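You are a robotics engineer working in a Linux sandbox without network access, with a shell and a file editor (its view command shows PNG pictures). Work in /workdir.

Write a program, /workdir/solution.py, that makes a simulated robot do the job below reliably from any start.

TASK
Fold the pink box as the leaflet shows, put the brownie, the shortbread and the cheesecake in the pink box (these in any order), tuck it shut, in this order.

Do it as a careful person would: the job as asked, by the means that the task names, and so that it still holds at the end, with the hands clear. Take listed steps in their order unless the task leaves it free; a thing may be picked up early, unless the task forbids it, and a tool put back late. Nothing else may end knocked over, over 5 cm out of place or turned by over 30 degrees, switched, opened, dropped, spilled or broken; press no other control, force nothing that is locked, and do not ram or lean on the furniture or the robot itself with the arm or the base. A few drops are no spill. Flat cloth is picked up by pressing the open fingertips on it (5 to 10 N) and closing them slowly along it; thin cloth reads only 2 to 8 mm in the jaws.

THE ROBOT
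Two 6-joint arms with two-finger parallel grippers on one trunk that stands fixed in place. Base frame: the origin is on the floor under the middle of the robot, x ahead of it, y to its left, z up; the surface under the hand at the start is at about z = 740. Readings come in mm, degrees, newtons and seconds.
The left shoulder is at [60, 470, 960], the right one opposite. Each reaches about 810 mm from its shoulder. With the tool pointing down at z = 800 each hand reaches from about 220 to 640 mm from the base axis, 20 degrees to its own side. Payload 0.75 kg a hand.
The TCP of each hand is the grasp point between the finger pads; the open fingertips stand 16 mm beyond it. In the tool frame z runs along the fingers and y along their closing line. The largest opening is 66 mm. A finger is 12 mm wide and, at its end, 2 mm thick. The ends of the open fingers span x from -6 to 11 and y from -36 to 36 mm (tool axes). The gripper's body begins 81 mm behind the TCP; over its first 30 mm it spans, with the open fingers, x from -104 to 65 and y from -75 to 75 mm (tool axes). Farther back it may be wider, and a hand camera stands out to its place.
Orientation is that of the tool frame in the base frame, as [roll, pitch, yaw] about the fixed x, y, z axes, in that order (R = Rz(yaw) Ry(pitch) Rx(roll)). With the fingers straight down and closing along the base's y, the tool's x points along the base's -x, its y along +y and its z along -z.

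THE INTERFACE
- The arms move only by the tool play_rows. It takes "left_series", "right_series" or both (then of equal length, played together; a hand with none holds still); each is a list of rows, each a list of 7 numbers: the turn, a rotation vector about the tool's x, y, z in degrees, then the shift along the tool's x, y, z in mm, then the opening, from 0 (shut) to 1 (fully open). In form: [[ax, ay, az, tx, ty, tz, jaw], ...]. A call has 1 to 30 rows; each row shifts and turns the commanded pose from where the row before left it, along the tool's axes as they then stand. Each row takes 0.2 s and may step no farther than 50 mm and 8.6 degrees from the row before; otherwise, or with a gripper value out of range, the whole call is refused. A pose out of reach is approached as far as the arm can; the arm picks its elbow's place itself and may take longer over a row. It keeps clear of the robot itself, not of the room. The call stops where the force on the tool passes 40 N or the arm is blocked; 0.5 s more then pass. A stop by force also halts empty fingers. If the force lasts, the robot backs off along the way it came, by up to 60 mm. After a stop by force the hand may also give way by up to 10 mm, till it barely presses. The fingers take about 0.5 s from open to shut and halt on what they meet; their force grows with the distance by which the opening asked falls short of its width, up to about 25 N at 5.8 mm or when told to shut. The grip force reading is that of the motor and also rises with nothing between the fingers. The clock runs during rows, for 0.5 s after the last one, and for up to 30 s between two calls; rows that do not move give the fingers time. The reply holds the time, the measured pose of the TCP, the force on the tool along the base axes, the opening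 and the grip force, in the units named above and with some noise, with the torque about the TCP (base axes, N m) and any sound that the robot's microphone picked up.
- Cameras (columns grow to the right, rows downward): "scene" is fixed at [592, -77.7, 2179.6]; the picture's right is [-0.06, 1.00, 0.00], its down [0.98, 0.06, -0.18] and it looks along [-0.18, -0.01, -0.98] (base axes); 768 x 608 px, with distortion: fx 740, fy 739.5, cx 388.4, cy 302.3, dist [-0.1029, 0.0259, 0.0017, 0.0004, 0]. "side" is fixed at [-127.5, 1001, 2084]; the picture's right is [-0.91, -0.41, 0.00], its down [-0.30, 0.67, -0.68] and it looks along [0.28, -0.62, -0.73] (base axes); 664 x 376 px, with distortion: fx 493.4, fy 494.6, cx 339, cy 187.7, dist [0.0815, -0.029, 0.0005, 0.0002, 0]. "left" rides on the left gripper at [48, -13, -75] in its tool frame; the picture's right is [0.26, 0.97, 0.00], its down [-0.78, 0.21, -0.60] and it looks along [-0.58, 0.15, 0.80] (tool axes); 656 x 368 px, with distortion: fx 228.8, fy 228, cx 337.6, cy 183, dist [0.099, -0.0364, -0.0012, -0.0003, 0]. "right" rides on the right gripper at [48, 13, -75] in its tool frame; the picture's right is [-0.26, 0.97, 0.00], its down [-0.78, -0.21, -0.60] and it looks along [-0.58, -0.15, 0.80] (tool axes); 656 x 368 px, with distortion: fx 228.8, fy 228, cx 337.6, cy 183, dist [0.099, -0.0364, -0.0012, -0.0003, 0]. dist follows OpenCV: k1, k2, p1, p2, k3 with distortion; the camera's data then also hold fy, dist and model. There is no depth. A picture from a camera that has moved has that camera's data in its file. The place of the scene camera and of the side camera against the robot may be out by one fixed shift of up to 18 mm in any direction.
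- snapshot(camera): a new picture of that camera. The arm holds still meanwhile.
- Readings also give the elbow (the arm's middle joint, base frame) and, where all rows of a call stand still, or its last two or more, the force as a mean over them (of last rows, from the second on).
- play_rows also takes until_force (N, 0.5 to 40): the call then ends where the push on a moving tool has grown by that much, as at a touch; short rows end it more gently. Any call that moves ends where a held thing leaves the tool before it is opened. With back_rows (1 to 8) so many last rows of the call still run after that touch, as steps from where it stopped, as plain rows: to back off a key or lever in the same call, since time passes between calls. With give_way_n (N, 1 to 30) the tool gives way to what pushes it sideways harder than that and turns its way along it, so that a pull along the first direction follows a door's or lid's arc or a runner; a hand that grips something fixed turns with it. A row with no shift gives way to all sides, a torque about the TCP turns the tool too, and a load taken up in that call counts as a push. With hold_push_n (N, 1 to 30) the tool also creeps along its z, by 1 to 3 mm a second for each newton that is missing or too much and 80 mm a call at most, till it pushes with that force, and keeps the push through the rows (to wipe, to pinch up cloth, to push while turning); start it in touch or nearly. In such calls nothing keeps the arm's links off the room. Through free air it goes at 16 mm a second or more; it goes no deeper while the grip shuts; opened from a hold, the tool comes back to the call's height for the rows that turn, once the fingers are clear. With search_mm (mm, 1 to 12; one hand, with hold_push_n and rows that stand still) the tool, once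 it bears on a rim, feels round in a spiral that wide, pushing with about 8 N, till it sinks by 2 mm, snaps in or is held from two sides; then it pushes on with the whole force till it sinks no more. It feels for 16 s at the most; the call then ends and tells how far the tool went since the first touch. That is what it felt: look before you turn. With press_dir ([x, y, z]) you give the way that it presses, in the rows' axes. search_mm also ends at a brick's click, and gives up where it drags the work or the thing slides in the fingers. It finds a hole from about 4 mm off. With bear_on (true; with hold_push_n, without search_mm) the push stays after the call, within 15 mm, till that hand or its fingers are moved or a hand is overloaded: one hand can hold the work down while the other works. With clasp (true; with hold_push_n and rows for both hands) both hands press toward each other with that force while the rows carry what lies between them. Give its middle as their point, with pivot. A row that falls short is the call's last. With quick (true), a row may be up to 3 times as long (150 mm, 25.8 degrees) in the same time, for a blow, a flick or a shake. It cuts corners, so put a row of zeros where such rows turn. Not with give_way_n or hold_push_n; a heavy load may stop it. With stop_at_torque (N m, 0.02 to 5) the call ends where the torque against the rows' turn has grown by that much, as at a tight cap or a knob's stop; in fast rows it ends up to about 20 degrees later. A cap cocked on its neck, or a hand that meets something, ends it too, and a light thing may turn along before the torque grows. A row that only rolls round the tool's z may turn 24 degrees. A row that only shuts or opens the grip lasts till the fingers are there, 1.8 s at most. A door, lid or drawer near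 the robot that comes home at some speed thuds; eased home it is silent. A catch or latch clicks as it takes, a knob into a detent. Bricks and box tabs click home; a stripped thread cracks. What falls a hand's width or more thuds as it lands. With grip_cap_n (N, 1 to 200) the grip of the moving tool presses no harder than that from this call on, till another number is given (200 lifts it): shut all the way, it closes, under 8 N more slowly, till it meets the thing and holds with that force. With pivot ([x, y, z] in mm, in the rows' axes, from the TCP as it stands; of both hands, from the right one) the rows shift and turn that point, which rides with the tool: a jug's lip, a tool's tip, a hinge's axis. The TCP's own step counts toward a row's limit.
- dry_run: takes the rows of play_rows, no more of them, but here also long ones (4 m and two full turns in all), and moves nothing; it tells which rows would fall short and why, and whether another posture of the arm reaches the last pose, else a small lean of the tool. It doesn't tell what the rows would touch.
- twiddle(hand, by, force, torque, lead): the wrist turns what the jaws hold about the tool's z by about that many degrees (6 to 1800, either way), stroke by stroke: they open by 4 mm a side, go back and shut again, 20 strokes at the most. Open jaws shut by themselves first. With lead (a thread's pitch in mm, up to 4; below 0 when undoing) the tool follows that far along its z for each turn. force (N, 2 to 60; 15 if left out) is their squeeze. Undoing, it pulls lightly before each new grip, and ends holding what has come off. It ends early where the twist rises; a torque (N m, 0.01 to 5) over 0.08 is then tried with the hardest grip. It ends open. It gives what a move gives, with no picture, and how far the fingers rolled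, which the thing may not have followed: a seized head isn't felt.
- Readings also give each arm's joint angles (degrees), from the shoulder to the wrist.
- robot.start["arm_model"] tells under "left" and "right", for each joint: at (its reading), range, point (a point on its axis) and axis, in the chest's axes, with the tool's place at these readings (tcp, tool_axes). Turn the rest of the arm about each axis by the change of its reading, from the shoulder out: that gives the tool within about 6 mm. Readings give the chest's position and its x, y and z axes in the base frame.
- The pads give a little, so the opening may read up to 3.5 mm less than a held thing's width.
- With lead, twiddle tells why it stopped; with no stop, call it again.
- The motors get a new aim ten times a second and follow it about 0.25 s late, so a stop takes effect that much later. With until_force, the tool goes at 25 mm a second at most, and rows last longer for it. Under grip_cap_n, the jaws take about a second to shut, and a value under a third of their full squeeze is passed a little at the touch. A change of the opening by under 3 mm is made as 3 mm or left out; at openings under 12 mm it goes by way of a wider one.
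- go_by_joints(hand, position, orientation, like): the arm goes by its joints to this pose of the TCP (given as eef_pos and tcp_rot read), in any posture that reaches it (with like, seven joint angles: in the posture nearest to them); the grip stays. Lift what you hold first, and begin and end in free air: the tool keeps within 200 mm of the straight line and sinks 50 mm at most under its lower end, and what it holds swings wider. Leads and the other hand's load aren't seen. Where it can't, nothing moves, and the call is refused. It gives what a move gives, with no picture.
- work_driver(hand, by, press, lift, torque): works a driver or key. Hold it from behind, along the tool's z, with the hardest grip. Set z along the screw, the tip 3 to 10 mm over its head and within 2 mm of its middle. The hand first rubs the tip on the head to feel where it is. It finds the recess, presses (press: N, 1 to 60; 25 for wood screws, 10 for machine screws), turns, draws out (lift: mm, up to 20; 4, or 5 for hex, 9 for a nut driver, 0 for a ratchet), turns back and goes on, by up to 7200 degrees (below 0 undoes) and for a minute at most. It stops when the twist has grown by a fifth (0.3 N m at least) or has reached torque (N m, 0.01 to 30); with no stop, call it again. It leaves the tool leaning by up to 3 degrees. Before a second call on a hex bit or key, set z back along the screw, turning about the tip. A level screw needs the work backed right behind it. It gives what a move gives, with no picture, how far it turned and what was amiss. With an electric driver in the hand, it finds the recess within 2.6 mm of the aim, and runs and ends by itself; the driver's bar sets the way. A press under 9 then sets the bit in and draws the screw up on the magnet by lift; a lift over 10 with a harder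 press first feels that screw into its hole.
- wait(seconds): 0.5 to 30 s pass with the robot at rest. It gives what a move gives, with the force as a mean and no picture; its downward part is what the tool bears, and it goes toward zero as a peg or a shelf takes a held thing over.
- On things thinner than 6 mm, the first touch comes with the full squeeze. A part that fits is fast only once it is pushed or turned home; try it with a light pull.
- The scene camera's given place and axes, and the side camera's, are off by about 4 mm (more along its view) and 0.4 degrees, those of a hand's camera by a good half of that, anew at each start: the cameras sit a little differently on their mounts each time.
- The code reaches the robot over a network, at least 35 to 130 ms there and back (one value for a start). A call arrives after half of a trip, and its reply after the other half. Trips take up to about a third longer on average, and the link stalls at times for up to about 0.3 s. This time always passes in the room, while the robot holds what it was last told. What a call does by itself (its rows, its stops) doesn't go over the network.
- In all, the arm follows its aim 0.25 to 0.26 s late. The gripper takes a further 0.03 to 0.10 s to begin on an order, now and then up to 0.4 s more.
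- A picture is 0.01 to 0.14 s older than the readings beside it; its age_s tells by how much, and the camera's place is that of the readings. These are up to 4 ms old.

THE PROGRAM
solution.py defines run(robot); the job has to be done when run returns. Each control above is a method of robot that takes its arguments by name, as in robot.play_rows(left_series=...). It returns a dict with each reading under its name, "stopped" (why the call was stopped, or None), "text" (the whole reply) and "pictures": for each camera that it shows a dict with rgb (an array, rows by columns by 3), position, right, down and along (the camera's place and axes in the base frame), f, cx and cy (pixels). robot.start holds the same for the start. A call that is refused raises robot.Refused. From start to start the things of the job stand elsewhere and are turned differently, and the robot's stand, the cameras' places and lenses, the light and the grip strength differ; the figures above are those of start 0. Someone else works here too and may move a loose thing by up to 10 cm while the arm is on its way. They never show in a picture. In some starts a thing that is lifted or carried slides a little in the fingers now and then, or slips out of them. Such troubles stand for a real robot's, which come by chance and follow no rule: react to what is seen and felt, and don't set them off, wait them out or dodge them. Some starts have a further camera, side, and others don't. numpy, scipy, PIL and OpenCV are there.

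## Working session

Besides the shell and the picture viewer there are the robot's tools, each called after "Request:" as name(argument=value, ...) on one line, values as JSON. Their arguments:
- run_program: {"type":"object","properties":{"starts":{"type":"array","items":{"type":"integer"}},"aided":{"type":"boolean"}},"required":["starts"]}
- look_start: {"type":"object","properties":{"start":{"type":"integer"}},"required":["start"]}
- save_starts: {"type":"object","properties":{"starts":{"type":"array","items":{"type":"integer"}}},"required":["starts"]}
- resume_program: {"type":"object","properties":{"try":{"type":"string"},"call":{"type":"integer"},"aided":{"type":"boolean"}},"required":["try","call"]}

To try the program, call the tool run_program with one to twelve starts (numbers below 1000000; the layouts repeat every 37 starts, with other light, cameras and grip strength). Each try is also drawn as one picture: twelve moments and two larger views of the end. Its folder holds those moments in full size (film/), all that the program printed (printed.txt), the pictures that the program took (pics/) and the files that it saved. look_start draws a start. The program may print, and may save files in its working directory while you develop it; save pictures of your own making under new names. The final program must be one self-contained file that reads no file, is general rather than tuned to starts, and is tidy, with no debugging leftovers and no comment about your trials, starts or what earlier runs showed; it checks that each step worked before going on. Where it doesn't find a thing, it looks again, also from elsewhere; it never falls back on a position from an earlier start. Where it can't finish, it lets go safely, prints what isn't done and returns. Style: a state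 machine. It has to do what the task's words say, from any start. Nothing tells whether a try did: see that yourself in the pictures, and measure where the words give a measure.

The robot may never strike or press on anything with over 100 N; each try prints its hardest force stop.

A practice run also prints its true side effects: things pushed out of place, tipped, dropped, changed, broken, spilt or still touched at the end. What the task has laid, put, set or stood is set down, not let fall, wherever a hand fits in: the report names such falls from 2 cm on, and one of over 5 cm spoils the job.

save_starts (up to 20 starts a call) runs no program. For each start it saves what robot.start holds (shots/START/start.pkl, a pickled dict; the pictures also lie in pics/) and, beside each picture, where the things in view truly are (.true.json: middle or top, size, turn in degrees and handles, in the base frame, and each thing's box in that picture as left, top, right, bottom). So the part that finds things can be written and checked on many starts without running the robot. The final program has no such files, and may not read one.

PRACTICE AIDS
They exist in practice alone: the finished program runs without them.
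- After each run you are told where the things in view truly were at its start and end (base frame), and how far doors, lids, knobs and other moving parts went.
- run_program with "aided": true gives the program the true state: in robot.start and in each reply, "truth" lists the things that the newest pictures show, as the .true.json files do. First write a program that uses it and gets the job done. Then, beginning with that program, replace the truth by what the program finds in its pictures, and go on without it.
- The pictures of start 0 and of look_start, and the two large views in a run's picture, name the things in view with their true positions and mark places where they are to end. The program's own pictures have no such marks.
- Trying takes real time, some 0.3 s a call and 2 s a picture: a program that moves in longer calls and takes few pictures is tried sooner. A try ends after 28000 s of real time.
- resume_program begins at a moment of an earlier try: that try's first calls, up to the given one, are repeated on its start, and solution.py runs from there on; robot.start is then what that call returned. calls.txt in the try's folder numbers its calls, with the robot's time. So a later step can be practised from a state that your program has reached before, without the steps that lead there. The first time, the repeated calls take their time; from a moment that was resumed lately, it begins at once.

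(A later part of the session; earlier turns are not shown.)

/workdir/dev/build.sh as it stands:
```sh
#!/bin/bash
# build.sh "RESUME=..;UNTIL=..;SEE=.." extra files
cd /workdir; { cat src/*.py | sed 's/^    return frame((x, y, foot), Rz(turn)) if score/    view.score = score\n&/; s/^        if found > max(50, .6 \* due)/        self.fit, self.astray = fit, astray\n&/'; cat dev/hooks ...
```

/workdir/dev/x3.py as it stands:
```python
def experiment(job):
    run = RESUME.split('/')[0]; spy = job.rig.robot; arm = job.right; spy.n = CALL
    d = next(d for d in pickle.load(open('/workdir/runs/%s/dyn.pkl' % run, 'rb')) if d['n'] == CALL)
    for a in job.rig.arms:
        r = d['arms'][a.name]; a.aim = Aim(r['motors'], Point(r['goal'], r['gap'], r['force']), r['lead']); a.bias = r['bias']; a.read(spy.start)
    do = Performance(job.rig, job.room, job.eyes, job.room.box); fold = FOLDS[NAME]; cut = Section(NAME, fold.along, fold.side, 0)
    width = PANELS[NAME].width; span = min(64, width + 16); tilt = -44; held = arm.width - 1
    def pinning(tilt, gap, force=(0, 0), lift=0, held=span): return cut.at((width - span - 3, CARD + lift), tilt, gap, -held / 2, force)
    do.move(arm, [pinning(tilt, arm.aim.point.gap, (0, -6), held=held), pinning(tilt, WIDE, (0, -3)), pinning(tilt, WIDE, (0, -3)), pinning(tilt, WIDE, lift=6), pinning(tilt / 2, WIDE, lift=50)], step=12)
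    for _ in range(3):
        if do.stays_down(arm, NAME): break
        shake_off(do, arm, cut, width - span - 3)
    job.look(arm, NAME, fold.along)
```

```bash
cd /workdir; cat src/h_job.py; cat dev/hooks.py
```

```text
# ------------------------------------------------------------------------------------------------ the job
# Where the arms work best on each part: the middle of the base (x, y), and where and how the hand meets the crease.
Fold = namedtuple('Fold', 'station along side goal top')
FOLDS = {'far side': Fold((325, -200), -55, 1, 79, 140), 'near side': Fold((460, -200), -55, -1, 79, 140),
         'inner': Fold((362, -290), 0, -1, 60, 140), 'far wing': Fold((345, -20), -245, 1, 87, 138),
         'flap': Fold((365, -25), 0, 1, 53, 110), 'near wing': Fold((460, -30), -240, -1, 87, 138)}
TURN_STATION, EAR_STATION, LOCK_STATION = (395, -85), (380, -225), (385, -90)
LID_STATION, FILL_STATION = (400, -15), (370, 20)
SIDES = 'far side', 'near side'
KEEP_CLEAR = 190                                # cakes must lie beyond this y while the box is folded
SHELF = {'cheesecake': (33, -39), 'shortbread': (33, 39), 'brownie': (-30, 8)}         # their places in the box
ENOUGH, AMPLE = 5, 16                           # margins of a rehearsal


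class Job:
    """The state machine. A state's method returns True when its step is seen to be done; otherwise it has made one
    stroke toward that and is entered again."""

    def __init__(self, robot):
        self.rig, self.room = Rig(robot), Room()
        self.left, self.right = self.rig.arms
        self.eyes = Eyes(self.rig, self.room)
        self.visits, self.strokes, self.locked = Counter(), Counter(), False
        ears = ['far back ear', 'near back ear', 'near front ear', 'far front ear']
        self.states = {
            'survey the table': self.eyes.survey,
            'calibrate the arms': self.eyes.calibrate,
            'set the cakes aside': self.set_cakes_aside,
            'lay the blank straight': self.lay_straight,
            **{'raise the ' + name: partial(self.raise_panel, name) for name in SIDES},
            **{'turn in the ' + name: partial(self.turn_in, name) for name in ears},
            'raise the inner wall': partial(self.raise_panel, 'inner'),
            'lock the front wall': self.lock,
            'press its rim level': self.level,
            **{'raise the ' + name: partial(self.raise_panel, name) for name in ('far wing', 'flap', 'near wing')},
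            **{'square the ' + name: partial(self.square, name) for name in ears[1::-1]},
            'raise the back wall': self.raise_back,
            **{'put in the ' + name: partial(self.put_in, name) for name in CAKES},
            'tuck the box shut': self.shut}
        self.state = next(iter(self.states))

    def run(self):
        names = list(self.states)
        while self.state and self.visits[self.state] < 24:
            self.visits[self.state] += 1
            try:
                if self.states[self.state]():
                    print('Done:', self.state)
                    self.state = dict(zip(names, names[1:])).get(self.state)
            except (Trouble, self.rig.robot.Refused) as trouble:
                print('Trouble (%s): %s' % (self.state, trouble))
                self.recover()
        self.recover(park=True)
        if self.state:
            print('Not done:', ', '.join(names[names.index(self.state):]))

    def recover(self, park=False):
        """Each hand lets go and draws back into free air."""
        for arm in self.rig.arms:
            try:
                if clearance(self.room, obstacles(self.rig, self.room, arm), arm.pose, arm.width) < 30:
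                    gap, back = min(WIDE, arm.width + 22) if arm.width > .8 else 0, arm.pose @ frame(-45 * Z)
                    self.rig.move({arm: [Point(arm.pose, gap)]}, step=8, rest=3, grip=FIRM)
                    self.rig.move({arm: [back, raised(back, 25)]}, step=10, rest=2)
                    arm.resume()
                if park:
                    self.eyes.park(arm)
            except (Trouble, self.rig.robot.Refused) as trouble:
                print('Trouble in drawing back: %s' % trouble)

    def look(self, arm, name, along=0.):
        self.eyes.look(arm, name, along)
        if self.locked and self.room.angles['front'] < 75:
            self.state = 'lock the front wall'
            raise Trouble('the front wall has come open')

    # -------------------------------------------------------------------------------------------- choosing strokes
    def rehearse(self, stroke, place, cake=None):
        rehearsal = Rehearsal(self.rig, self.room, place, cake)
        stroke(rehearsal)
        return rehearsal

    def choose(self, strokes, place):
        """The first of these strokes that has ample room with the box at `place`, or else the one with most."""
        best = (-np.inf, None)
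        for stroke in strokes:
            best = max(best, (self.rehearse(stroke, place).margin, stroke), key=lambda choice: choice[0])
            if best[0] >= AMPLE:
                break
        return best

    def off_leaflet(self, place):
        return self.room.off_leaflet(apply(place, card_points(self.room.angles)))

    def perform(self, stroke, place, cake=None):
        first = self.rehearse(stroke, place, cake).arms[0]
        self.eyes.park(self.rig.other(first))
        stroke(Performance(self.rig, self.room, self.eyes, place))

    def walls(self):
        return [name for name in SIDES if self.room.angles[name] > 60]

    def stationed(self, strokes, station):
        """The stroke to make if the box stands well for it; otherwise the box is moved and None is returned.
        The box can be turned only by a wall."""
        margin, stroke = self.choose(strokes, self.room.box)
        margin = min(margin, self.off_leaflet(self.room.box) + 4)
        turn = 90 if self.walls() else place_of(self.room.box)[2]
        astray = place_of(self.room.box) - (*station, turn)
        if margin >= ENOUGH and norm(astray[:2]) < (45 if margin >= AMPLE else 35) and abs(wrap(astray[2])) < 9:
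            return stroke
        best = (-np.inf, None)
        for shift in sorted(product(range(-72, 73, 12), repeat=2), key=norm):
            place = on_table(*np.add(station, shift), turn)
            if AMPLE - norm(shift) / 8 > best[0]:
                room = min(AMPLE, self.choose(strokes, place)[0], self.off_leaflet(place))
                best = max(best, (room - norm(shift) / 8, place), key=lambda choice: choice[0])
        astray = place_of(inv(best[1]) @ self.room.box)
        if abs(astray[2]) < 8 and norm(astray[:2]) < (25 if margin >= ENOUGH else 7) and margin > -3:
            return stroke
        self.move_box(best[1])
        return None

    def move_box(self, to):
        flat = self.room.angles['back'] < 15
        ways = [partial(carry, arm=arm, name=name, along=along, side=FOLDS[name].side * arm.side, lean=lean, to=to)
                for arm in self.rig.arms[::-1 if flat else 1] for name in self.walls()[::-1]
                for lean in (0, 12, 25) for along in ((-40, -65, 0) if flat else (30,))]
        if flat and (not ways or norm((to - self.room.box)[:3, 3]) > 30):
            shifted = frame(to[:3, 3], self.room.box[:3, :3])
            ways += [partial(drag, spot=spot, looks=looks, lean=lean, to=shifted)
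                     for lean, looks in ((0, -90), (20, -30), (35, -45)) for spot in ((-50, -15), (-50, 25))]
        margin, stroke = self.choose(ways, self.room.box)
        if margin < -3:
            raise Trouble('the box cannot be moved')
        self.perform(stroke, self.room.box)

    def work(self, strokes, station, expect):
        """Makes one of the strokes, or first moves the box. `expect` holds the angles that it should leave."""
        stroke = self.stationed(strokes, station)
        if stroke:
            self.strokes[self.state] += 1
            try:
                self.perform(stroke, self.room.box)
            finally:
                self.room.expected = expect

    def reached(self, angle, goal, usual):
        """A crease that stays short of its goal after the usual number of strokes is let off a little."""
        return angle >= goal - 2 * max(0, self.strokes[self.state] + 1 - usual)

    # -------------------------------------------------------------------------------------------- folding
    def lay_straight(self):
        self.look(self.right, 'base')
        if self.reached(-abs(wrap(place_of(self.room.box)[2] - 90)), -6, 2):
            return True
        self.work([partial(swivel, lean=lean) for lean in (32, 20)], TURN_STATION, {})

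    def raise_panel(self, name):
        fold = FOLDS[name]
        self.look(self.right, name, fold.along)
        angle = self.room.angles[name] + (self.room.angles['rim'] if name == 'inner' else 0)
        if angle > 45 and self.reached(angle, fold.goal, 7 if 'wing' in name else 4):
            return True
        where, made = dict(name=name, along=fold.along, side=fold.side), self.strokes[self.state]
        low = 22 if 'wing' in name else 20
        if angle < (low if made < 3 else 27 if made % 2 else 11):         # a stubborn edge gets both strokes by turns
            strokes, expect = [partial(prise, **where)], {name: 22}
        elif 'wing' in name and angle > 55:
            strokes, expect = [partial(flatten, **where)], {name: 90}
        else:
            strokes = [partial(scoop, slant=slant, top=fold.top, **where) for slant in (32, 43, 55)]
            expect = {'inner': 60, 'rim': 4} if name == 'inner' else {name: sprung(fold.top) - 2}
        self.work([partial(stroke, lean=lean) for stroke in strokes for lean in (0, 8, 16)], fold.station, expect)

    @staticmethod
    def ear_strokes(name, top):
        return [partial(turn_ear, name=name, flip=flip, slant=slant, top=top)
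                for slant in (0, 8, -8, 16, -16) for flip in (1, -1)]

    def turn_in(self, name):
        self.look(self.right, name)
        if self.reached(self.room.angles[name], 72, 2):
            return True
        self.work(self.ear_strokes(name, 143), EAR_STATION, {name: 80})

    def square(self, name):
        """The back wall closes over the back ears only if they stand square."""
        self.look(self.right, name)
        if self.reached(self.room.angles[name], 86.5, 2):
            return True
        self.work([partial(steadied, stroke=stroke, across=-42 if 'near' in name else 42)
                   for stroke in self.ear_strokes(name, 154)], LID_STATION, {name: 90})

    def lock(self):
        self.locked = False
        self.look(self.left if self.room.box[1, 3] > LOCK_STATION[1] - 50 else self.right, 'front')
        strokes = self.strokes[self.state]
        if self.room.angles['front'] < 75:
            self.rig.clicks = 0
            self.work([lock_front], LOCK_STATION, {**ROLLED, 'near side': 88, 'far side': 88})
        elif self.rig.clicks < 2 and strokes < 7:
            self.work([partial(press_rim, along=(0, 45, -45)[strokes % 3])], LOCK_STATION, {})
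        else:
            self.locked = True
        return self.locked

    def level(self):
        """The tabs click home while the rim still slopes a little."""
        self.look(self.right, 'front')
        if self.strokes[self.state]:
            return True
        self.work([partial(level_rim, along=along) for along in (0, 25, -25)], self.room.box[:2, 3], {})

    def raise_back(self):
        self.look(self.right, 'lid')
        back, lid = self.room.angles['back'], self.room.angles['lid']
        if back + lid > 24:
            return True
        if lid_point(back, lid)[1] < 11:
            stroke, expect = lift_lid, {'back': 8, 'lid': -2}
        else:
            stroke, expect = raise_back, {'back': 35, 'lid': -1}
        self.work([partial(steadied, stroke=stroke, across=0)], LID_STATION, expect)

    # -------------------------------------------------------------------------------------------- the cakes
    def cake_strokes(self, name, arm, places, most=np.inf):
        """Yields (awkwardness, stroke) for each way to take a cake to the first of `places(grasp)` that has room."""
        cake = self.room.cakes[name]
        for awkwardness, grasp, gap in cake_grasps(name):
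            if awkwardness > most:
                return
            stroke = partial(move_cake, arm=arm, name=name, grasp=grasp, gap=gap)
            if arm.room(cake @ grasp) > 1 and self.rehearse(partial(stroke, to=cake), cake, name).margin > 4:
                for to in places:
                    if self.rehearse(partial(stroke, to=to), cake, name).margin > 4:
                        yield awkwardness, partial(stroke, to=to)
                        break

    def handy(self, name):
        return any(self.cake_strokes(name, self.left, [self.room.cakes[name]], most=15))

    def set_aside(self, name):
        """The stroke that takes a cake to free table near the left arm, or at least nearer, and its awkwardness."""
        cake, others = self.room.cakes[name], np.vstack([self.room.cake_points(but=name), self.eyes.blank_points()])
        for extra, arm, ys in (0, self.left, range(KEEP_CLEAR + 20, 400, 20)), (200, self.right, range(-60, 60, 20)):
            outward = heading(cake[:3, 3] - arm.shoulder)
            spots = [np.array([x, y, TABLE]) for x, y in product(range(340, 560, 20), ys)]
            spots = [spot for spot in spots if norm((others - spot)[:, :2], axis=1).min() > 72]
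            near = cake[:3, 3] if arm is self.left else self.left.shoulder
            spots.sort(key=lambda spot: norm(spot - near) + 1500 * self.eyes.cluttered(spot))
            places = [frame(spot, Rz(heading(spot - arm.shoulder) - outward) @ cake[:3, :3]) for spot in spots[:25]]
            for awkwardness, stroke in self.cake_strokes(name, arm, places):
                return awkwardness + extra, stroke
            nearer = frame(Rz(outward) @ (-60, 0, 0)) @ cake
            for hook in cake_hooks(name, outward - place_of(cake)[2]):
                stroke = partial(draw_cake, arm=arm, name=name, hook=hook, to=nearer)
                if norm(cake[:3, 3] - arm.shoulder) > 600 and self.rehearse(stroke, cake, name).margin > 4:
                    return 100 + extra, stroke
        return np.inf, None

    def make_cake_stroke(self, name, stroke):
        if stroke is None:
            raise Trouble('the %s cannot be taken' % name)
        self.perform(stroke, self.room.cakes[name], name)
        self.room.cakes[name] = stroke.keywords['to']

    def set_cakes_aside(self):
        todo = [name for name, cake in self.room.cakes.items() if cake[1, 3] < KEEP_CLEAR or not self.handy(name)]
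        if not todo:
            return True
        name = min(todo, key=lambda name: self.set_aside(name)[0])
        self.eyes.look_at_cake(name)
        self.make_cake_stroke(name, self.set_aside(name)[1])
        self.eyes.look_at_cake(name, close=False)

    def inside(self, name):
        return abs(apply(inv(self.room.box) @ self.room.cakes[name], shell(cake_block(name), 100))[:, :2]).max() < 82

    def put_in(self, name):
        self.look(self.left, 'base')
        if not self.stationed([partial(brace_front)], FILL_STATION):
            return False
        self.eyes.look_at_cake(name, close=not self.inside(name))
        if self.inside(name):
            return True
        places = [self.room.box @ frame((*SHELF[name], CARD), Rz(turn))
                  for turn in (range(0, 360, 90) if name == 'brownie' else (90, 270))]
        stroke = next(self.cake_strokes(name, self.left, places, most=30), None) or self.set_aside(name)
        self.make_cake_stroke(name, stroke[1])

    # -------------------------------------------------------------------------------------------- closing
    def shut(self):
        self.look(self.left, 'flap')
        angles = self.room.angles
        down = angles['back'] + angles['lid']
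        if down > 177 or (down > 172 and self.strokes[self.state] > 3):
            return True
        if down > 166:
            self.work([press_lid], FILL_STATION, {'back': 89, 'lid': 91, 'flap': 87})
        elif down > 80:
            self.work([tuck], np.add(FILL_STATION, (0, 25)), {'back': 87, 'lid': 86, 'flap': 90})
        else:
            self.work([bend_lid], FILL_STATION, {'back': 53, 'lid': 47})


def run(robot):
    Job(robot).run()


# ==== development hooks
import pickle, os, time, sys, gzip, traceback
_print = print; LINES = []
def print(*a, file=None, **k):
    import io; b = io.StringIO(); _print(*a, file=b, **k); LINES.append(b.getvalue())
    if MOCK or LINES[-1].startswith(('END', 'Not done', 'HALT')): _print(LINES[-1], end='')
    else: open('dbg.txt', 'a').write(LINES[-1])
MOCK = False; LASTV = []
np.set_printoptions(precision=1, suppress=True, linewidth=220)
TN = {'far side': 'left side', 'near side': 'right side', 'front': 'front wall', 'rim': 'wall top', 'inner': 'inner wall', 'back': 'back wall', 'lid': 'lid', 'flap': 'lid flap', 'far wing': 'left lid wing', 'near wing': 'right lid wing', 'far front ear': 'left front ear', 'far back ear': 'left back ear', 'near front ear': 'right front ear', 'near back ear': 'right back ear'}
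SH = dict(zip(TN, 'FS NS FW RIM IW BW LID FL fw nw ffe fbe nfe nbe'.split()))
class Spy:
    def __init__(s, robot):
        s._r = robot; s.start = robot.start; s.Refused = robot.Refused; s.n = 0; s.truth = {}; s.fresh = {}; s.t = 0; s.log = []; s.dyn = []; s.rig = None; s.note(robot.start)
    def note(s, r):
        s.t = r.get('time_s', s.t)
        if r.get('truth'): s.fresh = {t['name']: t for t in r['truth']}; s.truth.update(s.fresh)
    def __getattr__(s, name):
        f = getattr(s._r, name)
        def call(**kw):
            r = f(**kw); s.n += 1; s.note(r)
            extra = [l for l in r['text'].split('\n') if l and not l.startswith(('time_s', 'left_', 'right_', 'chest', 'left joints allow', 'right joints allow', 'taken', 'stops so far')) and 'left the tool' not in l]
            if extra: print('   !!', s.n, [e[:140] for e in extra])
            if name == 'snapshot': s.pic = r['pictures'][kw['camera']]
            elif s.rig: s.dyn.append(dict(n=s.n, t=s.t, truth=dict(s.fresh), arms={a.name: dict(goal=a.goal, force=a.aim.point.force, gap=a.aim.point.gap, motors=a.aim.motors, lead=a.aim.lead, bias=a.bias, offset=a.offset, pos=r[a.name+'_eef_pos'], rot=r[a.name+'_tcp_rot'], F=r[a.name+'_force'], w=r[a.name+'_grip_width'], gf=r[a.name+'_gripper_force']) for a in s.rig.arms}))
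            return r
        return call
def true_state(T, angles, F=None):
    """T: all that was ever told; F: what the newest pictures show"""
    F = F if F and 'pink box' in F else T
    A = dict(angles); A.update({n: T['pink box '+t]['now'] for n, t in TN.items() if 'pink box '+t in T})
    b = F['pink box']; x0 = np.array([*b['centre'][:2], b['yaw']-90.])
    if 'pink box back wall' not in F and 'pink box lid' in F and A['back'] > 3:
        p = apply(inv(on_table(*x0)), F['pink box lid']['pivot']); A['back'] = heading([-p[0]-96.6, p[2]-1.5])
    U = unfolded(A); M, P = [np.zeros(3)], [b['centre']]
    for n, t in TN.items():
        if 'pink box '+t in F and 'ear' not in n and 'wing' not in n and (PANELS[n].parent == 'base' or 'pink box '+TN[PANELS[n].parent] in F):
            M.append(apply(U[n], PANELS[n].pivot)); P.append(F['pink box '+t]['pivot'])
    M, P = np.array(M), np.array(P, float)
    x = least_squares(lambda x: np.r_[(apply(on_table(*x), M)-P)[:, :2].ravel(), x[2]-x0[2]], x0).x
    return on_table(*x), A
def show(A): return ' '.join('%s=%.0f' % (SH[n], a) for n, a in A.items() if abs(a) > .9)
def packed(pic): return {**pic, 'rgb': cv2.imencode('.png', pic['rgb'])[1]}
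_view = Rig.view
def view(self, arm=None):
    v = _view(self, arm); v.record = dict(n=self.robot.n, pic=packed(self.robot.pic), pose=v.pose, arm=arm and arm.name, q=arm and arm.q); LASTV[:] = [v]; return v
Rig.view = view
_perform = Job.perform
def perform(self, stroke, place, cake=None):
    f = getattr(stroke, 'func', stroke); k = getattr(stroke, 'keywords', {}); spy = self.rig.robot
    print('  >', spy.n, '%.0fs' % spy.t, f.__name__, *[getattr(getattr(v, 'func', v), '__name__', None) or getattr(v, 'name', None) or (place_of(v).round() if n == 'to' else v) for n, v in k.items() if n not in ('grasp', 'hook')], 'margin %.0f' % self.rehearse(stroke, place, cake).margin)
    _perform(self, stroke, place, cake)
Job.perform = perform
_calibrate = calibrate
def calibrate(arms, sightings, box):
    B = _calibrate(arms, sightings, box); job = JOB[0]; spy = job.rig.robot
    print('  cal', [sum(s[0].arm is a for s in sightings) for a in arms], *[a.offset for a in arms])
    spy.log.append(dict(kind='cal', views=[s[0].record for s in sightings], box0=box, box=B, truth=dict(spy.truth)))
    if spy.truth: job.delta = (B-true_state(spy.truth, job.room.angles, spy.fresh)[0])[:3, 3]; print('  delta', job.delta)
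    return B
_look_at_cake = Eyes.look_at_cake
def look_at_cake(self, name, close=True):
    _look_at_cake(self, name, close); spy = self.rig.robot
    if name in spy.truth:
        t = spy.truth[name]; e = place_of(self.room.cakes[name])-[*(t['centre'][:2]+JOB[0].delta[:2]), t['yaw']]; e[2] = wrap(e[2], 90 if name == 'brownie' else 180)
        print('    cake', name, t['centre'], t['tilt'], 'err', e)
Eyes.look_at_cake = look_at_cake
_find_cake = find_cake
def find_cake(view, name, centre, reach, *a, **k):
    c = _find_cake(view, name, centre, reach, *a, **k); spy = JOB[0].rig.robot
    if max(reach) > 10: spy.log.append(dict(kind='cake' if max(reach) > 50 else 'sees', views=[view.record], name=name, centre=centre, found=c, truth=dict(spy.truth), delta=JOB[0].delta))
    return c
_sees = Performance.sees
def sees(self, arm, name):
    if MOCK: return True
    ok = _sees(self, arm, name); spy = self.rig.robot; t = spy.truth.get(name)
    print('    sees', spy.n, name, ok, '%.2f' % LASTV[0].score, 'true', t and np.array(t['centre'])+JOB[0].delta*(1, 1, 0)-self.place[:3, 3]-CAKES[name][2]/2*Z)
    return ok
_convey = Performance.convey
def convey(self, arm, start, end):
    w = arm.width; _convey(self, arm, start, end); print('    width', w, arm.width)
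Performance.convey = convey
Performance.sees = sees
JOB = []
def save(job, name):
    eyes = {k: v for k, v in job.eyes.__dict__.items() if k not in ('rig', 'room', 'table', 'fit', 'astray')}
    pickle.dump(dict(n=job.rig.robot.n, arms=[{**a.__dict__, 'aim': (a.aim.motors, tuple(a.aim.point), a.aim.lead)} for a in job.rig.arms], room=job.room.__dict__, eyes=eyes, table=job.eyes.table and {**job.eyes.table.record, 'pose': job.eyes.table.pose}, clicks=job.rig.clicks, locked=job.locked, state=job.state, visits=job.visits, strokes=job.strokes, delta=job.delta, truth=job.rig.robot.truth), open(name, 'wb'))
def unpacked(record, arms=()):
    v = View({**record['pic'], 'rgb': cv2.imdecode(record['pic']['rgb'], 1)}, next((a for a in arms if a.name == record['arm']), None)); v.pose = record['pose']; v.q = record['q']; v.record = record; return v
def restore(job, path):
    d = pickle.load(open(path, 'rb')); spy = job.rig.robot; spy.n = d['n']; spy.truth = {**d['truth'], **spy.truth}
    for a, s in zip(job.rig.arms, d['arms']): a.__dict__.update(s); a.aim = Aim(s['aim'][0], Point(*s['aim'][1]), s['aim'][2])
    job.rig.clicks = d.get('clicks', 0); job.locked = d.get('locked', False); job.room.__dict__.update(d['room']); job.eyes.__dict__.update(d['eyes']); job.eyes.table = unpacked(d['table']); job.state, job.visits, job.strokes, job.delta = {'raise the first side wall': 'lay the blank straight'}.get(d['state'], d['state']), d['visits'], d['strokes'], d['delta']
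class Halt(BaseException): pass
def run(robot):
    spy = Spy(robot)
    if RESUME: spy.start = {**spy.start, 'pictures': pickle.load(open('/workdir/shots/0/start.pkl', 'rb'))['pictures']}
    job = Job(spy); spy.rig = job.rig; JOB[:] = [job]; job.delta = np.zeros(3); t0 = time.time()
    if RESUME: restore(job, '/workdir/runs/'+RESUME)
    def hooked(name, f):
        def state():
            if name == UNTIL or job.visits[name] > VISITS: save(job, 'ck_end.pkl'); print('HALT call', spy.n); raise Halt
            job.visits[name] -= 1
            if job.eyes.table: save(job, 'ck_%d.pkl' % spy.n)
            job.visits[name] += 1
            return f()
        return state
    job.states = {n: hooked(n, f) for n, f in job.states.items()}
    try: globals().get('experiment', Job.run)(job)
    except Halt: pass
    except Exception as e: print('END crash', repr(e)[:200], [(f.name, f.lineno) for f in traceback.extract_tb(e.__traceback__)][-4:])
    finally:
        pickle.dump(spy.log, open('log.pkl', 'wb')); pickle.dump(spy.dyn, open('dyn.pkl', 'wb')); print('END', job.state, 'troubles', sum(l.startswith('Trouble') for l in LINES), 'visits', *job.visits.values(), 'calls', spy.n, 'sim %.0f real %.0f cpu %.0f' % (spy.t, time.time()-t0, time.process_time()))
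def observe(self, views, name):
    spy = self.rig.robot; job = JOB[0]; room = self.room; rec = dict(kind='look', views=[v.record for v in views], name=name, box0=room.box, angles0=dict(room.angles), expected=dict(room.expected), delta=job.delta, state=job.state); ok = True
    if spy.truth:
        F = dict(spy.fresh); rec['scene'] = self.rig.view().record; T = dict(spy.truth); F.update(spy.fresh)
        B, A = true_state(T, room.shapes()[0], F); B = frame(job.delta*(1, 1, 0))@B; rec.update(box=B, angles=A, truth=T, fresh=list(F))
    spy.log.append(rec); q = ''
    if SEE:
        ok = _observe(self, views, name); rec.update(box1=room.box, angles1=dict(room.angles)); f, d = map(sum, self.fit.support(self.fit.x)); q = 'q%.2f/%d%s' % (f/max(d, 1), d, '' if ok else ' NOFIT')
    sums = lambda A: {**A, 'inner': A['inner']+A['rim'], 'rim': 0}
    S = A if spy.truth else room.angles; changed = {n: a for n, a in S.items() if abs(a-getattr(job, 'last', {}).get(n, 0)) > 2.5 or n == name}; job.last = dict(S)
    if spy.truth and SEE:
        e = place_of(inv(B)@room.box); bad = show({n: sums(room.angles)[n]-a for n, a in sums(A).items() if abs(sums(room.angles)[n]-a) > 4})
        q = 'ERR %s %s %s' % (e, bad, q) if bad or norm(e[:2]) > 4.5 or abs(e[2]) > 1.2 or not ok else ''
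    print('    look', spy.n, name, place_of(B if spy.truth else room.box).round(), ' '.join('%s=%.0f' % (SH[n], a) for n, a in changed.items()), q)
    if spy.truth and SEE < 2: room.box = B; room.angles = {n: a*(abs(a) > 1.5) for n, a in A.items()}; room.expected = {}; return True
    return ok
_observe = getattr(Eyes, 'observe', None); Eyes.observe = observe

_stays = Eyes.stays_down
def stays_down(self, arm, name):
    if MOCK: return True
    fits = []; fb = fit_box; globals()['fit_box'] = lambda *a: (fits.append(fb(*a)), fits[-1])[1]
    try: ok = _stays(self, arm, name)
    finally: globals()['fit_box'] = fb
    spy = self.rig.robot; f, d = map(sum, fits[0].support(fits[0].x)); z = spy.fresh.get('pink box', {}).get('centre')
    spy.log.append(dict(kind='down', views=[LASTV[0].record], free=LASTV[0].free > .5, name=name, box0=self.room.box, angles0=dict(self.room.angles), truth=dict(spy.fresh)))
    print('    down', spy.n, name, ok, '%.2f/%d' % (f / max(d, 1), d), place_of(inv(self.room.box) @ on_table(*fits[0].x[:3])).round(), z); return ok
Eyes.stays_down = stays_down
```

```bash
cd /workdir; cat src/b_arm.py src/c_box.py
```

```text
# ------------------------------------------------------------------------------------------------ the robot
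# Hand poses have the tool's axes and lie midway between the fingertips.
TIP = 16.                                       # fingertips beyond the TCP
WIDE = 66.                                      # largest opening
CHISEL = (-2., 10.3)                            # a fingertip's edge, along the tool's x
BODY = (((-30, 35), (-80, 80), (-118, -90)), ((35, 65), (-30, 30), (-115, -84)),
        ((-104, -30), (-25, 25), (-150, -100)), ((-35, 35), (-35, 35), (-250, -116)))
FINGER = np.array([(0, -2, 10.3, 0, 2), (45, -20, 21, 4, 24), (65, -28, 26, 2, 28), (88, -20, 20, 0, 25)])
BODY_POINTS = np.vstack([shell(block, 45) for block in BODY])
FINGER_POINTS = np.array([(x, y, -back) for back, *sizes in np.vstack([FINGER, FINGER[:2].mean(0)])
                          for x in sizes[:2] for y in sizes[2:]])

UPPER, FORE, WRIST = np.array([59.5, 0, 300.]), 300., 199.7 + TIP
Q_MIN = np.array([-175., -104, 2, -175, -105, -175])
Q_MAX = np.array([175., 70, 178, 175, 126, 175])
FRICTION = np.array([.22, .6, .48, .2, .2, .2])           # dead band of each joint, degrees
STIFFNESS = np.array([90., 280, 240, 55, 100, 20])        # N m / rad

Point = namedtuple('Point', 'pose gap force', defaults=(None, (0, 0, 0)))
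Aim = namedtuple('Aim', 'motors point lead')


def as_point(point):
    return point if isinstance(point, Point) else Point(point)


def hand(p, looks, lean=0., roll=0., finger=0.):
    """Pose with a fingertip's lowest corner at p. The camera faces the heading `looks`; the fingers point `lean`
    degrees toward that heading and `roll` degrees to its left. That fingertip lies `finger` left of the middle."""
    R = Rz(looks) @ rotm([roll, 0, 0]) @ Ry(-lean) @ np.diag([-1., 1, -1])
    return frame(p, R) @ frame((-np.interp(lean, (-4, 4), CHISEL), -finger, 0))


def hand_points(pose, gap):
    finger = FINGER_POINTS + gap / 2 * Y
    return apply(pose, np.vstack([BODY_POINTS, finger, finger * (1, -1, 1)]))


def off_hand(points, pose, gap):
    """Least distance of the points from the hand."""
    if not len(points):
        return np.inf
    p = apply(inv(pose), points)
    back, aside = -p[:, 2], abs(p[:, 1]) - gap / 2
    x0, x1, y0, y1 = (np.interp(back, FINGER[:, 0], column) for column in FINGER.T[1:])
    beyond = np.stack([np.maximum(x0 - p[:, 0], p[:, 0] - x1), np.maximum(y0 - aside, aside - y1),
                       np.maximum(-back, back - 90)], 1)
    fingers = norm(np.maximum(beyond, 0), axis=1) + np.minimum(beyond.max(1), 0)
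    return min(fingers.min(), *(off_block(p, block).min() for block in BODY))


class Arm:
    """One arm: its kinematics, its readings and what it was last told."""

    def __init__(self, name, start):
        self.name = name
        self.side = 1. if name == 'right' else -1.
        self.shoulder = np.array([60., -470 * self.side, 960.])
        self.offset = np.zeros(6)                   # true joint angles less the motors' readings
        self.bias = np.zeros(6)                     # how far the joints come to rest short of their aims
        self.gain = 1.                              # by which a downward push is asked for harder than it is meant
        self.halted = False
        self.read(start)
        self.given_mount = self.mount = inv(self.reading) @ camera_pose(start['pictures'][name])
        self.aim = Aim(self.reading, Point(self.pose, self.width), np.zeros(6))

    def read(self, reply):
        R = Rotation.from_euler('xyz', reply[self.name + '_tcp_rot'], degrees=True).as_matrix()
        self.reading = frame(reply[self.name + '_eef_pos'], R) @ frame(TIP * Z)
        q = self.ik(self.reading)
        self.q = np.delete(np.array(reply[self.name + '_joint angles'], float), 2) if q is None else q
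        self.width, self.push = reply[self.name + '_grip_width'], reply[self.name + '_force'][2]

    @property
    def pose(self):
        return self.fk(self.q + self.offset)

    @property
    def goal(self):
        return self.aim.point.pose

    def fk(self, q):
        turn = Rz(self.side * q[0])
        fore = turn @ Ry(q[1] + q[2])
        R = fore @ Rz(self.side * q[3]) @ Ry(q[4]) @ Rz(self.side * q[5])
        return frame(self.shoulder + turn @ Ry(q[1]) @ UPPER + FORE * fore[:, 2] + WRIST * R[:, 2], R)

    def ik(self, T):
        wrist = T[:3, 3] - WRIST * T[:3, 2] - self.shoulder
        upper = norm(UPPER)
        c = (wrist @ wrist - upper ** 2 - FORE ** 2) / (2 * upper * FORE)
        if abs(c) > 1:
            return None
        bend, crank = np.arccos(c), np.arctan2(UPPER[0], UPPER[2])
        lift = np.arctan2(norm(wrist[:2]), wrist[2]) - np.arctan2(FORE * np.sin(bend), upper + FORE * np.cos(bend))
        q1, q2, q3 = heading(wrist), np.degrees(lift - crank), np.degrees(bend + crank)
        W = (Rz(q1) @ Ry(q2 + q3)).T @ T[:3, :3]
        q5 = np.degrees(np.arccos(np.clip(W[2, 2], -1, 1)))
        return np.array([self.side * q1, q2, q3, self.side * heading(W[:2, 2]), q5,
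                         self.side * heading([-W[2, 0], W[2, 1]])])

    def room(self, T):
        """Degrees to the nearest joint limit or singular posture; negative where T is out of reach."""
        q = self.ik(T)
        if q is None:
            return -30.
        q = q - self.offset
        return min((q - Q_MIN).min(), (Q_MAX - q).min(), (q[2] - 20) / 2, q[4] - 8, 130 - abs(q[3]))

    def swing(self, A, B, step=6):
        """Poses from A to B with the joints turning evenly."""
        q0, q1 = self.ik(A), self.ik(B)
        if q0 is None or q1 is None:
            raise Trouble('the %s arm cannot reach that far' % self.name)
        return [self.fk(q0 + t * (q1 - q0)) for t in sweep(0, 1, step / (abs(q1 - q0).max() + 1))[1:]]

    def jacobian(self, q):
        """Motion of the hand (m, rad) per radian of each joint."""
        T = self.fk(q)
        nudged = [self.fk(q + .01 * joint) for joint in np.eye(6)]
        return np.stack([np.r_[np.degrees(N[:3, 3] - T[:3, 3]) / 1000, rotvec(N[:3, :3] @ T[:3, :3].T)] / .01
                         for N in nudged], 1)

    def wind_up(self, q, force, lead):
        """Degrees by which the soft joints' aims must run ahead for the fingertips to press with this force."""
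        if not np.any(force):
            return np.zeros(6)
        J = self.jacobian(q)
        firm = np.clip((-force[2] - 8) / 10, 0, 1)
        from_lead = np.linalg.solve(J.T, STIFFNESS * np.radians(lead))[2]
        return np.degrees(J[:3].T @ (force * (1, 1, self.gain) - firm * from_lead * Z) / STIFFNESS)

    def aims(self, way, step, turn):
        """The motors' aims along a way, in short steps. Each joint's aim leads by its dead band as it moves."""
        last, lead, q_last, aims = self.aim.point, self.aim.lead, self.ik(self.goal), []
        for point in map(as_point, way):
            gap, force = last.gap if point.gap is None else point.gap, np.array(point.force, float)
            change = point.pose - last.pose
            far = max(norm(change[:3, 3]), norm(change[:3, 3] - TIP * change[:3, 2]), norm(force - last.force))
            rows = max(far / step, norm(rotvec(last.pose[:3, :3].T @ point.pose[:3, :3])) / turn, .5)
            for t in sweep(0, 1, 1.0001 / rows)[1:]:
                at = Point(between(last.pose, point.pose, t), last.gap + t * (gap - last.gap),
                           last.force + t * (force - last.force))
                q = self.ik(at.pose)
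                if q is None or (q - self.offset > Q_MAX - 1).any() or (q - self.offset < Q_MIN + 1).any():
                    raise Trouble('the %s arm cannot reach that far' % self.name)
                if q_last is not None:
                    lead = np.clip(lead + 4 * (q - q_last), -FRICTION, FRICTION)
                motors = q - self.offset + self.bias + lead + self.wind_up(q, at.force, lead)
                aims.append(Aim(self.fk(motors), at, lead))
                q_last = q
            last = Point(point.pose, gap, force)
        return aims

    def correction(self):
        """An aim that takes up what the joints still miss their goal by."""
        wanted = self.ik(self.goal) - self.offset
        miss, lead = wanted - self.q, self.aim.lead
        lagging = (miss * lead > 0) & (abs(lead) > .8 * FRICTION)
        self.bias = self.bias + np.where(lagging, .6, .25) * np.clip(miss, -1, 1)
        lead = np.where(abs(miss) > .07, .85 * np.sign(miss) * FRICTION, .7 * lead)
        return Aim(self.fk(wanted + self.bias + lead), self.aim.point, lead)

    def halt(self):
        """After a stop the robot aims at about the pose that it reads."""
        self.aim, self.halted = Aim(self.reading, Point(self.pose, self.aim.point.gap), np.zeros(6)), True

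    def resume(self):
        """At rest in free air, the readings tell what the robot has aimed at since a stop."""
        if self.halted:
            _, point, lead = self.aim
            self.aim, self.halted = Aim(self.fk(self.q + self.bias + lead), Point(self.pose, point.gap), lead), False


class Rig:
    """Moves the arms through true hand poses (base frame) and takes pictures."""

    def __init__(self, robot):
        self.robot = robot
        self.left, self.right = self.arms = Arm('left', robot.start), Arm('right', robot.start)
        self.clicks = 0

    def other(self, arm):
        return self.left if arm is self.right else self.right

    def take(self, reply):
        for arm in self.arms:
            arm.read(reply)
        heard = re.search(r'heard:(.*)', reply['text'])
        self.clicks += heard.group(1).count('click') if heard else 0
        return reply

    def wait(self, seconds):
        self.take(self.robot.wait(seconds=seconds))

    def view(self, arm=None):
        """A picture from this arm's hand, or from the scene camera."""
        name = arm.name if arm else 'scene'
        return View(self.robot.snapshot(camera=name)['pictures'][name], arm)

    @staticmethod
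    def row(A, B):
        step = inv(A @ frame(-TIP * Z)) @ B @ frame(-TIP * Z)
        return np.r_[rotvec(step[:3, :3]), step[:3, 3]]

    def play(self, plans, **options):
        """Sends each arm's aims as rows. A call that ends only because a grip changed is taken up again."""
        count = max(map(len, plans.values()))
        todo = [{arm: plan[min(i, len(plan) - 1)] for arm, plan in plans.items()} for i in range(count)]
        while todo:
            series, done = {arm.name + '_series': [] for arm in plans}, [0]
            while len(done) <= 30 and done[-1] < len(todo):
                aims = todo[done[-1]]
                steps = np.array([self.row(arm.aim.motors, aim.motors) for arm, aim in aims.items()])
                parts = max(1, np.ceil(np.max(norm(steps.reshape(-1, 2, 3), axis=2) / (8.4, 48))))
                for arm, aim in aims.items():
                    motors = between(arm.aim.motors, aim.motors, 1 / parts)
                    opening = np.clip(aim.point.gap / WIDE, 0, 1)
                    series[arm.name + '_series'].append(np.r_[self.row(arm.aim.motors, motors), opening].tolist())
                    arm.aim = aim._replace(motors=motors)
                done.append(done[-1] + int(parts == 1))
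            stopped = self.take(self.robot.play_rows(**series, **options))['stopped']
            if stopped:
                self.take_up(stopped, plans)
                row = re.search(r'row (\d+)', stopped)
                todo = todo[min(done[int(row.group(1)) if row else -1], len(todo) - 1):]
            else:
                todo = todo[done[-1]:]

    def take_up(self, stopped, moving):
        """Any stop makes both arms aim at where they stand, so a hand that holds the work down must press anew."""
        standing = {arm: [arm.aim] for arm in self.arms if arm not in moving}
        for arm in self.arms:
            arm.aim = arm.aim._replace(motors=arm.reading)
        if 'left the tool' not in stopped:
            for arm in moving:
                arm.halt()
            raise Trouble(stopped.split(';')[0])
        if standing:
            self.play(standing)

    def move(self, ways, step=40., turn=7., rest=0, grip=None):
        """Each arm follows its way, by at most `step` and `turn` a row, and then stands for `rest` rows."""
        plans = {arm: arm.aims(list(way) + list(way[-1:]) * rest, step, turn) for arm, way in ways.items()}
        self.play(plans, **({} if grip is None else {'grip_cap_n': grip}))

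    def bear(self, arm):
        """Makes up, or takes off, what the hand's downward push is out by."""
        meant = -arm.aim.point.force[2]
        for _ in range(3):
            if abs(meant - arm.push) > 2.5:
                arm.gain = np.clip(arm.gain + .9 * (meant - arm.push) / meant, .6, 1.9)
                self.move({arm: [arm.aim.point]}, rest=2)

    def settle(self, arm, within=1.):
        for _ in range(4):
            if norm((arm.goal - arm.pose)[:3, 3]) > within:
                self.play({arm: [arm.correction()] * 2})


# ------------------------------------------------------------------------------------------------ the things
# Box frame: origin under the middle of the base, u (x) toward the front wall, v (y) across, z up. The box is
# worked with its front toward the left arm, so that the side at +v is the one near the robot.
CARD = 3.
WALL, RIM, INNER, LID = 51.1, 6.7, 48.9, 183.3          # from crease to crease, or to the free edge
CAKES = {'cheesecake': (65., 42., 23.), 'shortbread': (65., 40., 19.), 'brownie': (50., 50., 22.)}


class Panel:
    """A flat piece of the blank. It turns up about a crease through `pivot`, from which it lies toward `out`."""

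    def __init__(self, parent, pivot, out, outline):
        self.parent, self.pivot, self.out = parent, np.r_[pivot, CARD / 2], np.r_[out, 0.]
        outline = np.array(outline, np.float32)
        self.outline = (outline if cv2.contourArea(outline, True) > 0 else outline[::-1]).astype(float)
        self.face = np.insert(self.outline, 2, CARD / 2, 1)
        self.width = ((self.outline - pivot) @ out).max()
        spots = product(*map(partial(sweep, step=12), self.outline.min(0), self.outline.max(0)))
        self.points = np.array([(*spot, CARD / 2) for spot in spots if cv2.pointPolygonTest(outline, spot, True) > -3])

    def hinge(self, angle):
        R = rotm(angle * np.array([self.out[1], -self.out[0], 0]))
        return frame(self.pivot - R @ self.pivot, R)


def cut_blank():
    def mirrored(*half):
        return list(half) + [(u, -v) for u, v in half[::-1]]

    panels = {
        'base': Panel(None, (0, 0), (0, 0), mirrored((96.6, 91.5), (-96.6, 91.5))),
        'front': Panel('base', (96.6, 0), (1, 0), mirrored((147.7, 92), (96.6, 92))),
        'rim': Panel('front', (147.7, 0), (1, 0), mirrored((154.4, 88.5), (147.7, 88.5))),
        'inner': Panel('rim', (154.4, 0), (1, 0), mirrored((203.3, 86), (154.4, 88.5))),
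        'back': Panel('base', (-96.6, 0), (-1, 0), mirrored((-96.6, 92), (-147.7, 92))),
        'lid': Panel('back', (-147.7, 0), (-1, 0), mirrored((-147.7, 87.2), (-331, 87.2))),
        'flap': Panel('lid', (-331, 0), (-1, 0), mirrored((-331, 83), (-374.5, 70.5)))}
    side = np.array([(93.2, 91.5), (93.2, 142.7), (-93.2, 142.7), (-93.2, 91.5)])
    wing = np.array([(-155, 87.2), (-156, 95), (-162, 105), (-178, 118), (-202, 130.5), (-308, 130.5), (-325, 87.2)])
    ear = np.array([(93.2, 94.5), (152.3, 94.5), (152.3, 131), (132.5, 141), (93.2, 141)])
    for name, v in (('far', -1), ('near', 1)):
        panels[name + ' side'] = Panel('base', (0, 91.5 * v), (0, v), side * (1, v))
        panels[name + ' wing'] = Panel('lid', (0, 87.2 * v), (0, v), wing * (1, v))
        for end, u in (('front', 1), ('back', -1)):
            panels['%s %s ear' % (name, end)] = Panel(name + ' side', (93.2 * u, 0), (u, 0), ear * (u, v))
    return panels


PANELS = cut_blank()
CREASES = list(PANELS)[1:]
ROLLED = {'front': 90, 'rim': 86, 'inner': 93, 'near front ear': 90, 'far front ear': 90}       # the finished front
UNROLLED = {'front': 56, 'rim': 12, 'inner': 98, 'near front ear': 85, 'far front ear': 85}     # and sprung open again


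def unfolded(angles):
    """Where each panel lies in the box frame, for these crease angles."""
    poses = {}
    for name, panel in PANELS.items():
        poses[name] = poses[panel.parent] @ panel.hinge(angles.get(name, 0.)) if panel.parent else np.eye(4)
    return poses


def card_points(angles):
    return np.vstack([apply(pose, PANELS[name].points) for name, pose in unfolded(angles).items()])


def cake_block(name):
    length, width, height = CAKES[name]
    return (-length / 2, length / 2), (-width / 2, width / 2), (0, height)


class Room:
    """What is known of the box, of the cakes and of what the hands must keep clear of."""
    PLATFORM = ((-300, 180), (-800, 800), (0, 832))          # the robot's own stand

    def __init__(self):
        self.box = None                                      # pose of the box frame
        self.angles = dict.fromkeys(CREASES, 0.)
        self.expected = {}                                   # angles that a stroke should have left, not yet seen
        self.cakes = {}                                      # pose of each cake, at the middle of its foot
        self.missed_at = np.zeros(2)                         # where a hand last failed to see its cake
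        self.leaflet = None                                  # pose of the middle of its foot, and half its width
        self.table_from = None                               # the table is known to reach this near the robot

    def shapes(self):
        """The box's angles if the last stroke worked, and if it did not."""
        return [{**self.angles, **self.expected}] + [self.angles] * bool(self.expected)

    def standing_card(self):
        points = np.vstack([card_points(angles) for angles in self.shapes()])
        return apply(self.box, points[points[:, 2] > 7]) if self.box is not None else np.zeros((0, 3))

    def cake_points(self, but=None):
        return np.vstack([np.zeros((0, 3))] + [apply(pose, shell(cake_block(name), 8))
                                               for name, pose in self.cakes.items() if name != but])

    def off_leaflet(self, points):
        if self.leaflet is None:
            return np.inf
        pose, half = self.leaflet
        x, y, z = apply(inv(pose), points).T
        return np.max([.85 * (.6 * z - x), abs(y) - half, z - 300], 0).min()

    def off_fixtures(self, points):
        return min(off_block(points, self.PLATFORM).min(), self.off_leaflet(points))
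```

```bash
cd /workdir; ls runs/114_start569 | head -80; grep -n "prise\|!!\|Trouble" runs/114_start569/dbg.txt | tail -30; sed -n 770,790p runs/114_start569/calls.txt | cut -c1-200; dev/build.sh "RESUME='114_start569/ck_759.pkl';CALL=780;NAME='near wing'" x3.py
```

```text
calls.txt
ck_1001.pkl
ck_101.pkl
ck_1016.pkl
ck_1031.pkl
ck_1046.pkl
ck_1061.pkl
ck_1076.pkl
ck_1091.pkl
ck_118.pkl
ck_141.pkl
ck_163.pkl
ck_170.pkl
ck_186.pkl
ck_207.pkl
ck_227.pkl
ck_245.pkl
ck_251.pkl
ck_263.pkl
ck_281.pkl
ck_297.pkl
ck_3.pkl
ck_302.pkl
ck_317.pkl
ck_331.pkl
ck_336.pkl
ck_349.pkl
ck_354.pkl
ck_370.pkl
ck_376.pkl
ck_392.pkl
ck_398.pkl
ck_413.pkl
ck_42.pkl
ck_438.pkl
ck_461.pkl
ck_476.pkl
ck_482.pkl
ck_497.pkl
ck_562.pkl
ck_569.pkl
ck_586.pkl
ck_592.pkl
ck_605.pkl
ck_628.pkl
ck_653.pkl
ck_66.pkl
ck_671.pkl
ck_691.pkl
ck_697.pkl
ck_719.pkl
ck_737.pkl
ck_742.pkl
ck_759.pkl
ck_781.pkl
ck_791.pkl
ck_806.pkl
ck_821.pkl
ck_83.pkl
ck_836.pkl
ck_851.pkl
ck_866.pkl
ck_881.pkl
ck_896.pkl
ck_911.pkl
ck_926.pkl
ck_941.pkl
ck_956.pkl
ck_971.pkl
ck_986.pkl
dbg.txt
dyn.pkl
film
film.png
log.pkl
pics
printed.txt
solution.py
269:   !! 1054 ['hardest press of base, trunk or arm so far: 31 N']
270:   !! 1056 ['hardest press of base, trunk or arm so far: 31 N']
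271:   !! 1058 ['hardest press of base, trunk or arm so far: 31 N']
272:   !! 1060 ['hardest press of base, trunk or arm so far: 31 N']
273:Trouble (raise the near wing): the box is not in sight
274:   !! 1062 ['hardest press of base, trunk or arm so far: 31 N']
275:   !! 1064 ['hardest press of base, trunk or arm so far: 31 N']
277:   !! 1067 ['hardest press of base, trunk or arm so far: 31 N']
278:   !! 1069 ['hardest press of base, trunk or arm so far: 31 N']
279:   !! 1071 ['hardest press of base, trunk or arm so far: 31 N']
280:   !! 1073 ['hardest press of base, trunk or arm so far: 31 N']
281:   !! 1075 ['hardest press of base, trunk or arm so far: 31 N']
282:Trouble (raise the near wing): the box is not in sight
283:   !! 1077 ['hardest press of base, trunk or arm so far: 31 N']
284:   !! 1079 ['hardest press of base, trunk or arm so far: 31 N']
286:   !! 1082 ['hardest press of base, trunk or arm so far: 31 N']
287:   !! 1084 ['hardest press of base, trunk or arm so far: 31 N']
288:   !! 1086 ['hardest press of base, trunk or arm so far: 31 N']
289:   !! 1088 ['hardest press of base, trunk or arm so far: 31 N']
290:   !! 1090 ['hardest press of base, trunk or arm so far: 31 N']
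291:Trouble (raise the near wing): the box is not in sight
292:   !! 1092 ['hardest press of base, trunk or arm so far: 31 N']
293:   !! 1094 ['hardest press of base, trunk or arm so far: 31 N']
295:   !! 1097 ['hardest press of base, trunk or arm so far: 31 N']
296:   !! 1099 ['hardest press of base, trunk or arm so far: 31 N']
297:   !! 1101 ['hardest press of base, trunk or arm so far: 31 N']
298:   !! 1103 ['hardest press of base, trunk or arm so far: 31 N']
299:   !! 1105 ['hardest press of base, trunk or arm so far: 31 N']
300:Trouble (raise the near wing): the box is not in sight
301:   !! 1107 ['hardest press of base, trunk or arm so far: 31 N']
770 1807.0 s play_rows
771 1808.1 s play_rows
772 1813.0 s play_rows
773 1817.1 s play_rows
774 1820.5 s play_rows
775 1823.8 s play_rows
776 1825.0 s play_rows
777 1828.3 s play_rows
778 1830.0 s play_rows
779 1833.4 s play_rows
780 1839.9 s wait
781 1842.3 s play_rows
782 1846.7 s play_rows
783 1846.7 s snapshot
784 1850.4 s play_rows
785 1850.4 s snapshot
786 1850.5 s snapshot
787 1856.7 s play_rows
788 1856.7 s snapshot
789 1861.0 s play_rows
790 1861.1 s snapshot
```

Request:
resume_program(try="114_start569", call=780, aided=true)

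```text
start 569: the program ran to its end; ended at 1851 s after 7 calls; force stops 0; side effects: none; picture: runs/115_start569/film.png
truly, at the start (base frame, mm): pink box middle [411.0, -153.0, 741.0], turned -165.0 degrees; brownie middle [398.0, 126.0, 751.0], turned 7.0 degrees; pink box inside top [411.0, -155.0, 743.0], turned -165.0 degrees; shortbread middle [506.0, 86.0, 749.0], turned -109.0 degrees; cheesecake middle [604.0, 142.0, 751.0], turned -166.0 degrees; pink box right side middle [297.0, -183.0, 741.0], turned to 0.0 degrees (shut 90.0, open 0.0); steel bell bracket middle [559.0, 750.0, 779.0], turned -90.0 degrees; pink box back wall middle [442.0, -271.0, 741.0], turned to -0.0 degrees (shut 90.0, open 0.0); pink box right back ear middle [328.0, -300.0, 741.0], turned to 0.0 degrees (shut 90.0, open 0.0); pink box front wall middle [380.0, -35.0, 741.0], turned to -0.0 degrees (shut 90.0, open 0.0); pink box right front ear middle [266.0, -64.0, 741.0], turned to -0.0 degrees (shut 90.0, open 0.0); pink box left side middle [524.0, -123.0, 741.0], turned to 0.0 degrees (shut 90.0, open 0.0); pink box wall top middle [372.0, -7.0, 741.0], turned to -0.0 degrees (shut 90.0, open 0.0); pink box left back ear middle [555.0, -241.0, 741.0], turned to 0.0 degrees (shut 90.0, open 0.0); pink box inner wall middle [365.0, 21.0, 741.0], turned to 0.0 degrees (shut 90.0, open 0.0); pink box lid middle [471.0, -384.0, 741.0], turned to 0.0 degrees (shut 90.0, open 0.0)
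truly, at the end (base frame, mm): pink box middle [479.0, -28.0, 741.0], turned -179.0 degrees; brownie middle [406.0, 211.0, 751.0], turned 15.0 degrees; pink box inside top [479.0, -30.0, 743.0], turned -179.0 degrees; shortbread middle [509.0, 207.0, 749.0], turned -89.0 degrees; cheesecake middle [547.0, 329.0, 751.0], turned -150.0 degrees; pink box right lid wing middle [378.0, -272.0, 750.0], turned to 23.8 degrees (shut 90.0, open 0.0); pink box right back ear middle [417.0, -127.0, 767.0], turned to 81.1 degrees (shut 90.0, open 0.0); pink box lid middle [483.0, -267.0, 741.0], turned to -0.0 degrees (shut 90.0, open 0.0); pink box lid flap middle [485.0, -368.0, 760.0], turned to 63.6 degrees (shut 90.0, open 0.0); pink box back wall middle [481.0, -150.0, 741.0], turned to 0.0 degrees (shut 90.0, open 0.0); pink box left lid wing middle [570.0, -269.0, 762.0], turned to 91.5 degrees (shut 90.0, open 0.0); pink box right side middle [388.0, -29.0, 767.0], turned to 89.4 degrees (shut 90.0, open 0.0); pink box left back ear middle [545.0, -126.0, 767.0], turned to 78.8 degrees (shut 90.0, open 0.0); pink box right front ear middle [415.0, 64.0, 767.0], turned to 89.6 degrees (shut 90.0, open 0.0); pink box left side middle [571.0, -26.0, 767.0], turned to 89.4 degrees (shut 90.0, open 0.0); pink box wall top middle [478.0, 66.0, 792.0], turned to 91.9 degrees (shut 90.0, open 0.0)
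truly, parts that move: pink box right side turns from 90 (shut) to 0 (open) degrees: 0 at the start, 0 to 133.3 on the way, 89.4 at the end; pink box back wall turns from 90 (shut) to 0 (open) degrees: -0 at the start, -0.9 to 1 on the way, 0 at the end; pink box right back ear turns from 90 (shut) to 0 (open) degrees: 0 at the start, -0.4 to 140.2 on the way, 81.1 at the end; pink box front wall turns from 90 (shut) to 0 (open) degrees: -0 at the start, -0.2 to 90.9 on the way, 89.5 at the end; pink box right front ear turns from 90 (shut) to 0 (open) degrees: -0 at the start, -0.4 to 141.1 on the way, 89.6 at the end; pink box left side turns from 90 (shut) to 0 (open) degrees: 0 at the start, 0 to 137.6 on the way, 89.4 at the end; pink box wall top turns from 90 (shut) to 0 (open) degrees: -0 at the start, -0 to 93.9 on the way, 91.9 at the end; pink box left back ear turns from 90 (shut) to 0 (open) degrees: 0 at the start, -4.6 to 137.6 on the way, 78.8 at the end
END raise the near wing troubles 0 visits 1 1 4 4 5 4 3 2 2 2 5 3 2 6 3 1 calls 787 sim 1850 real 6 cpu 1
```

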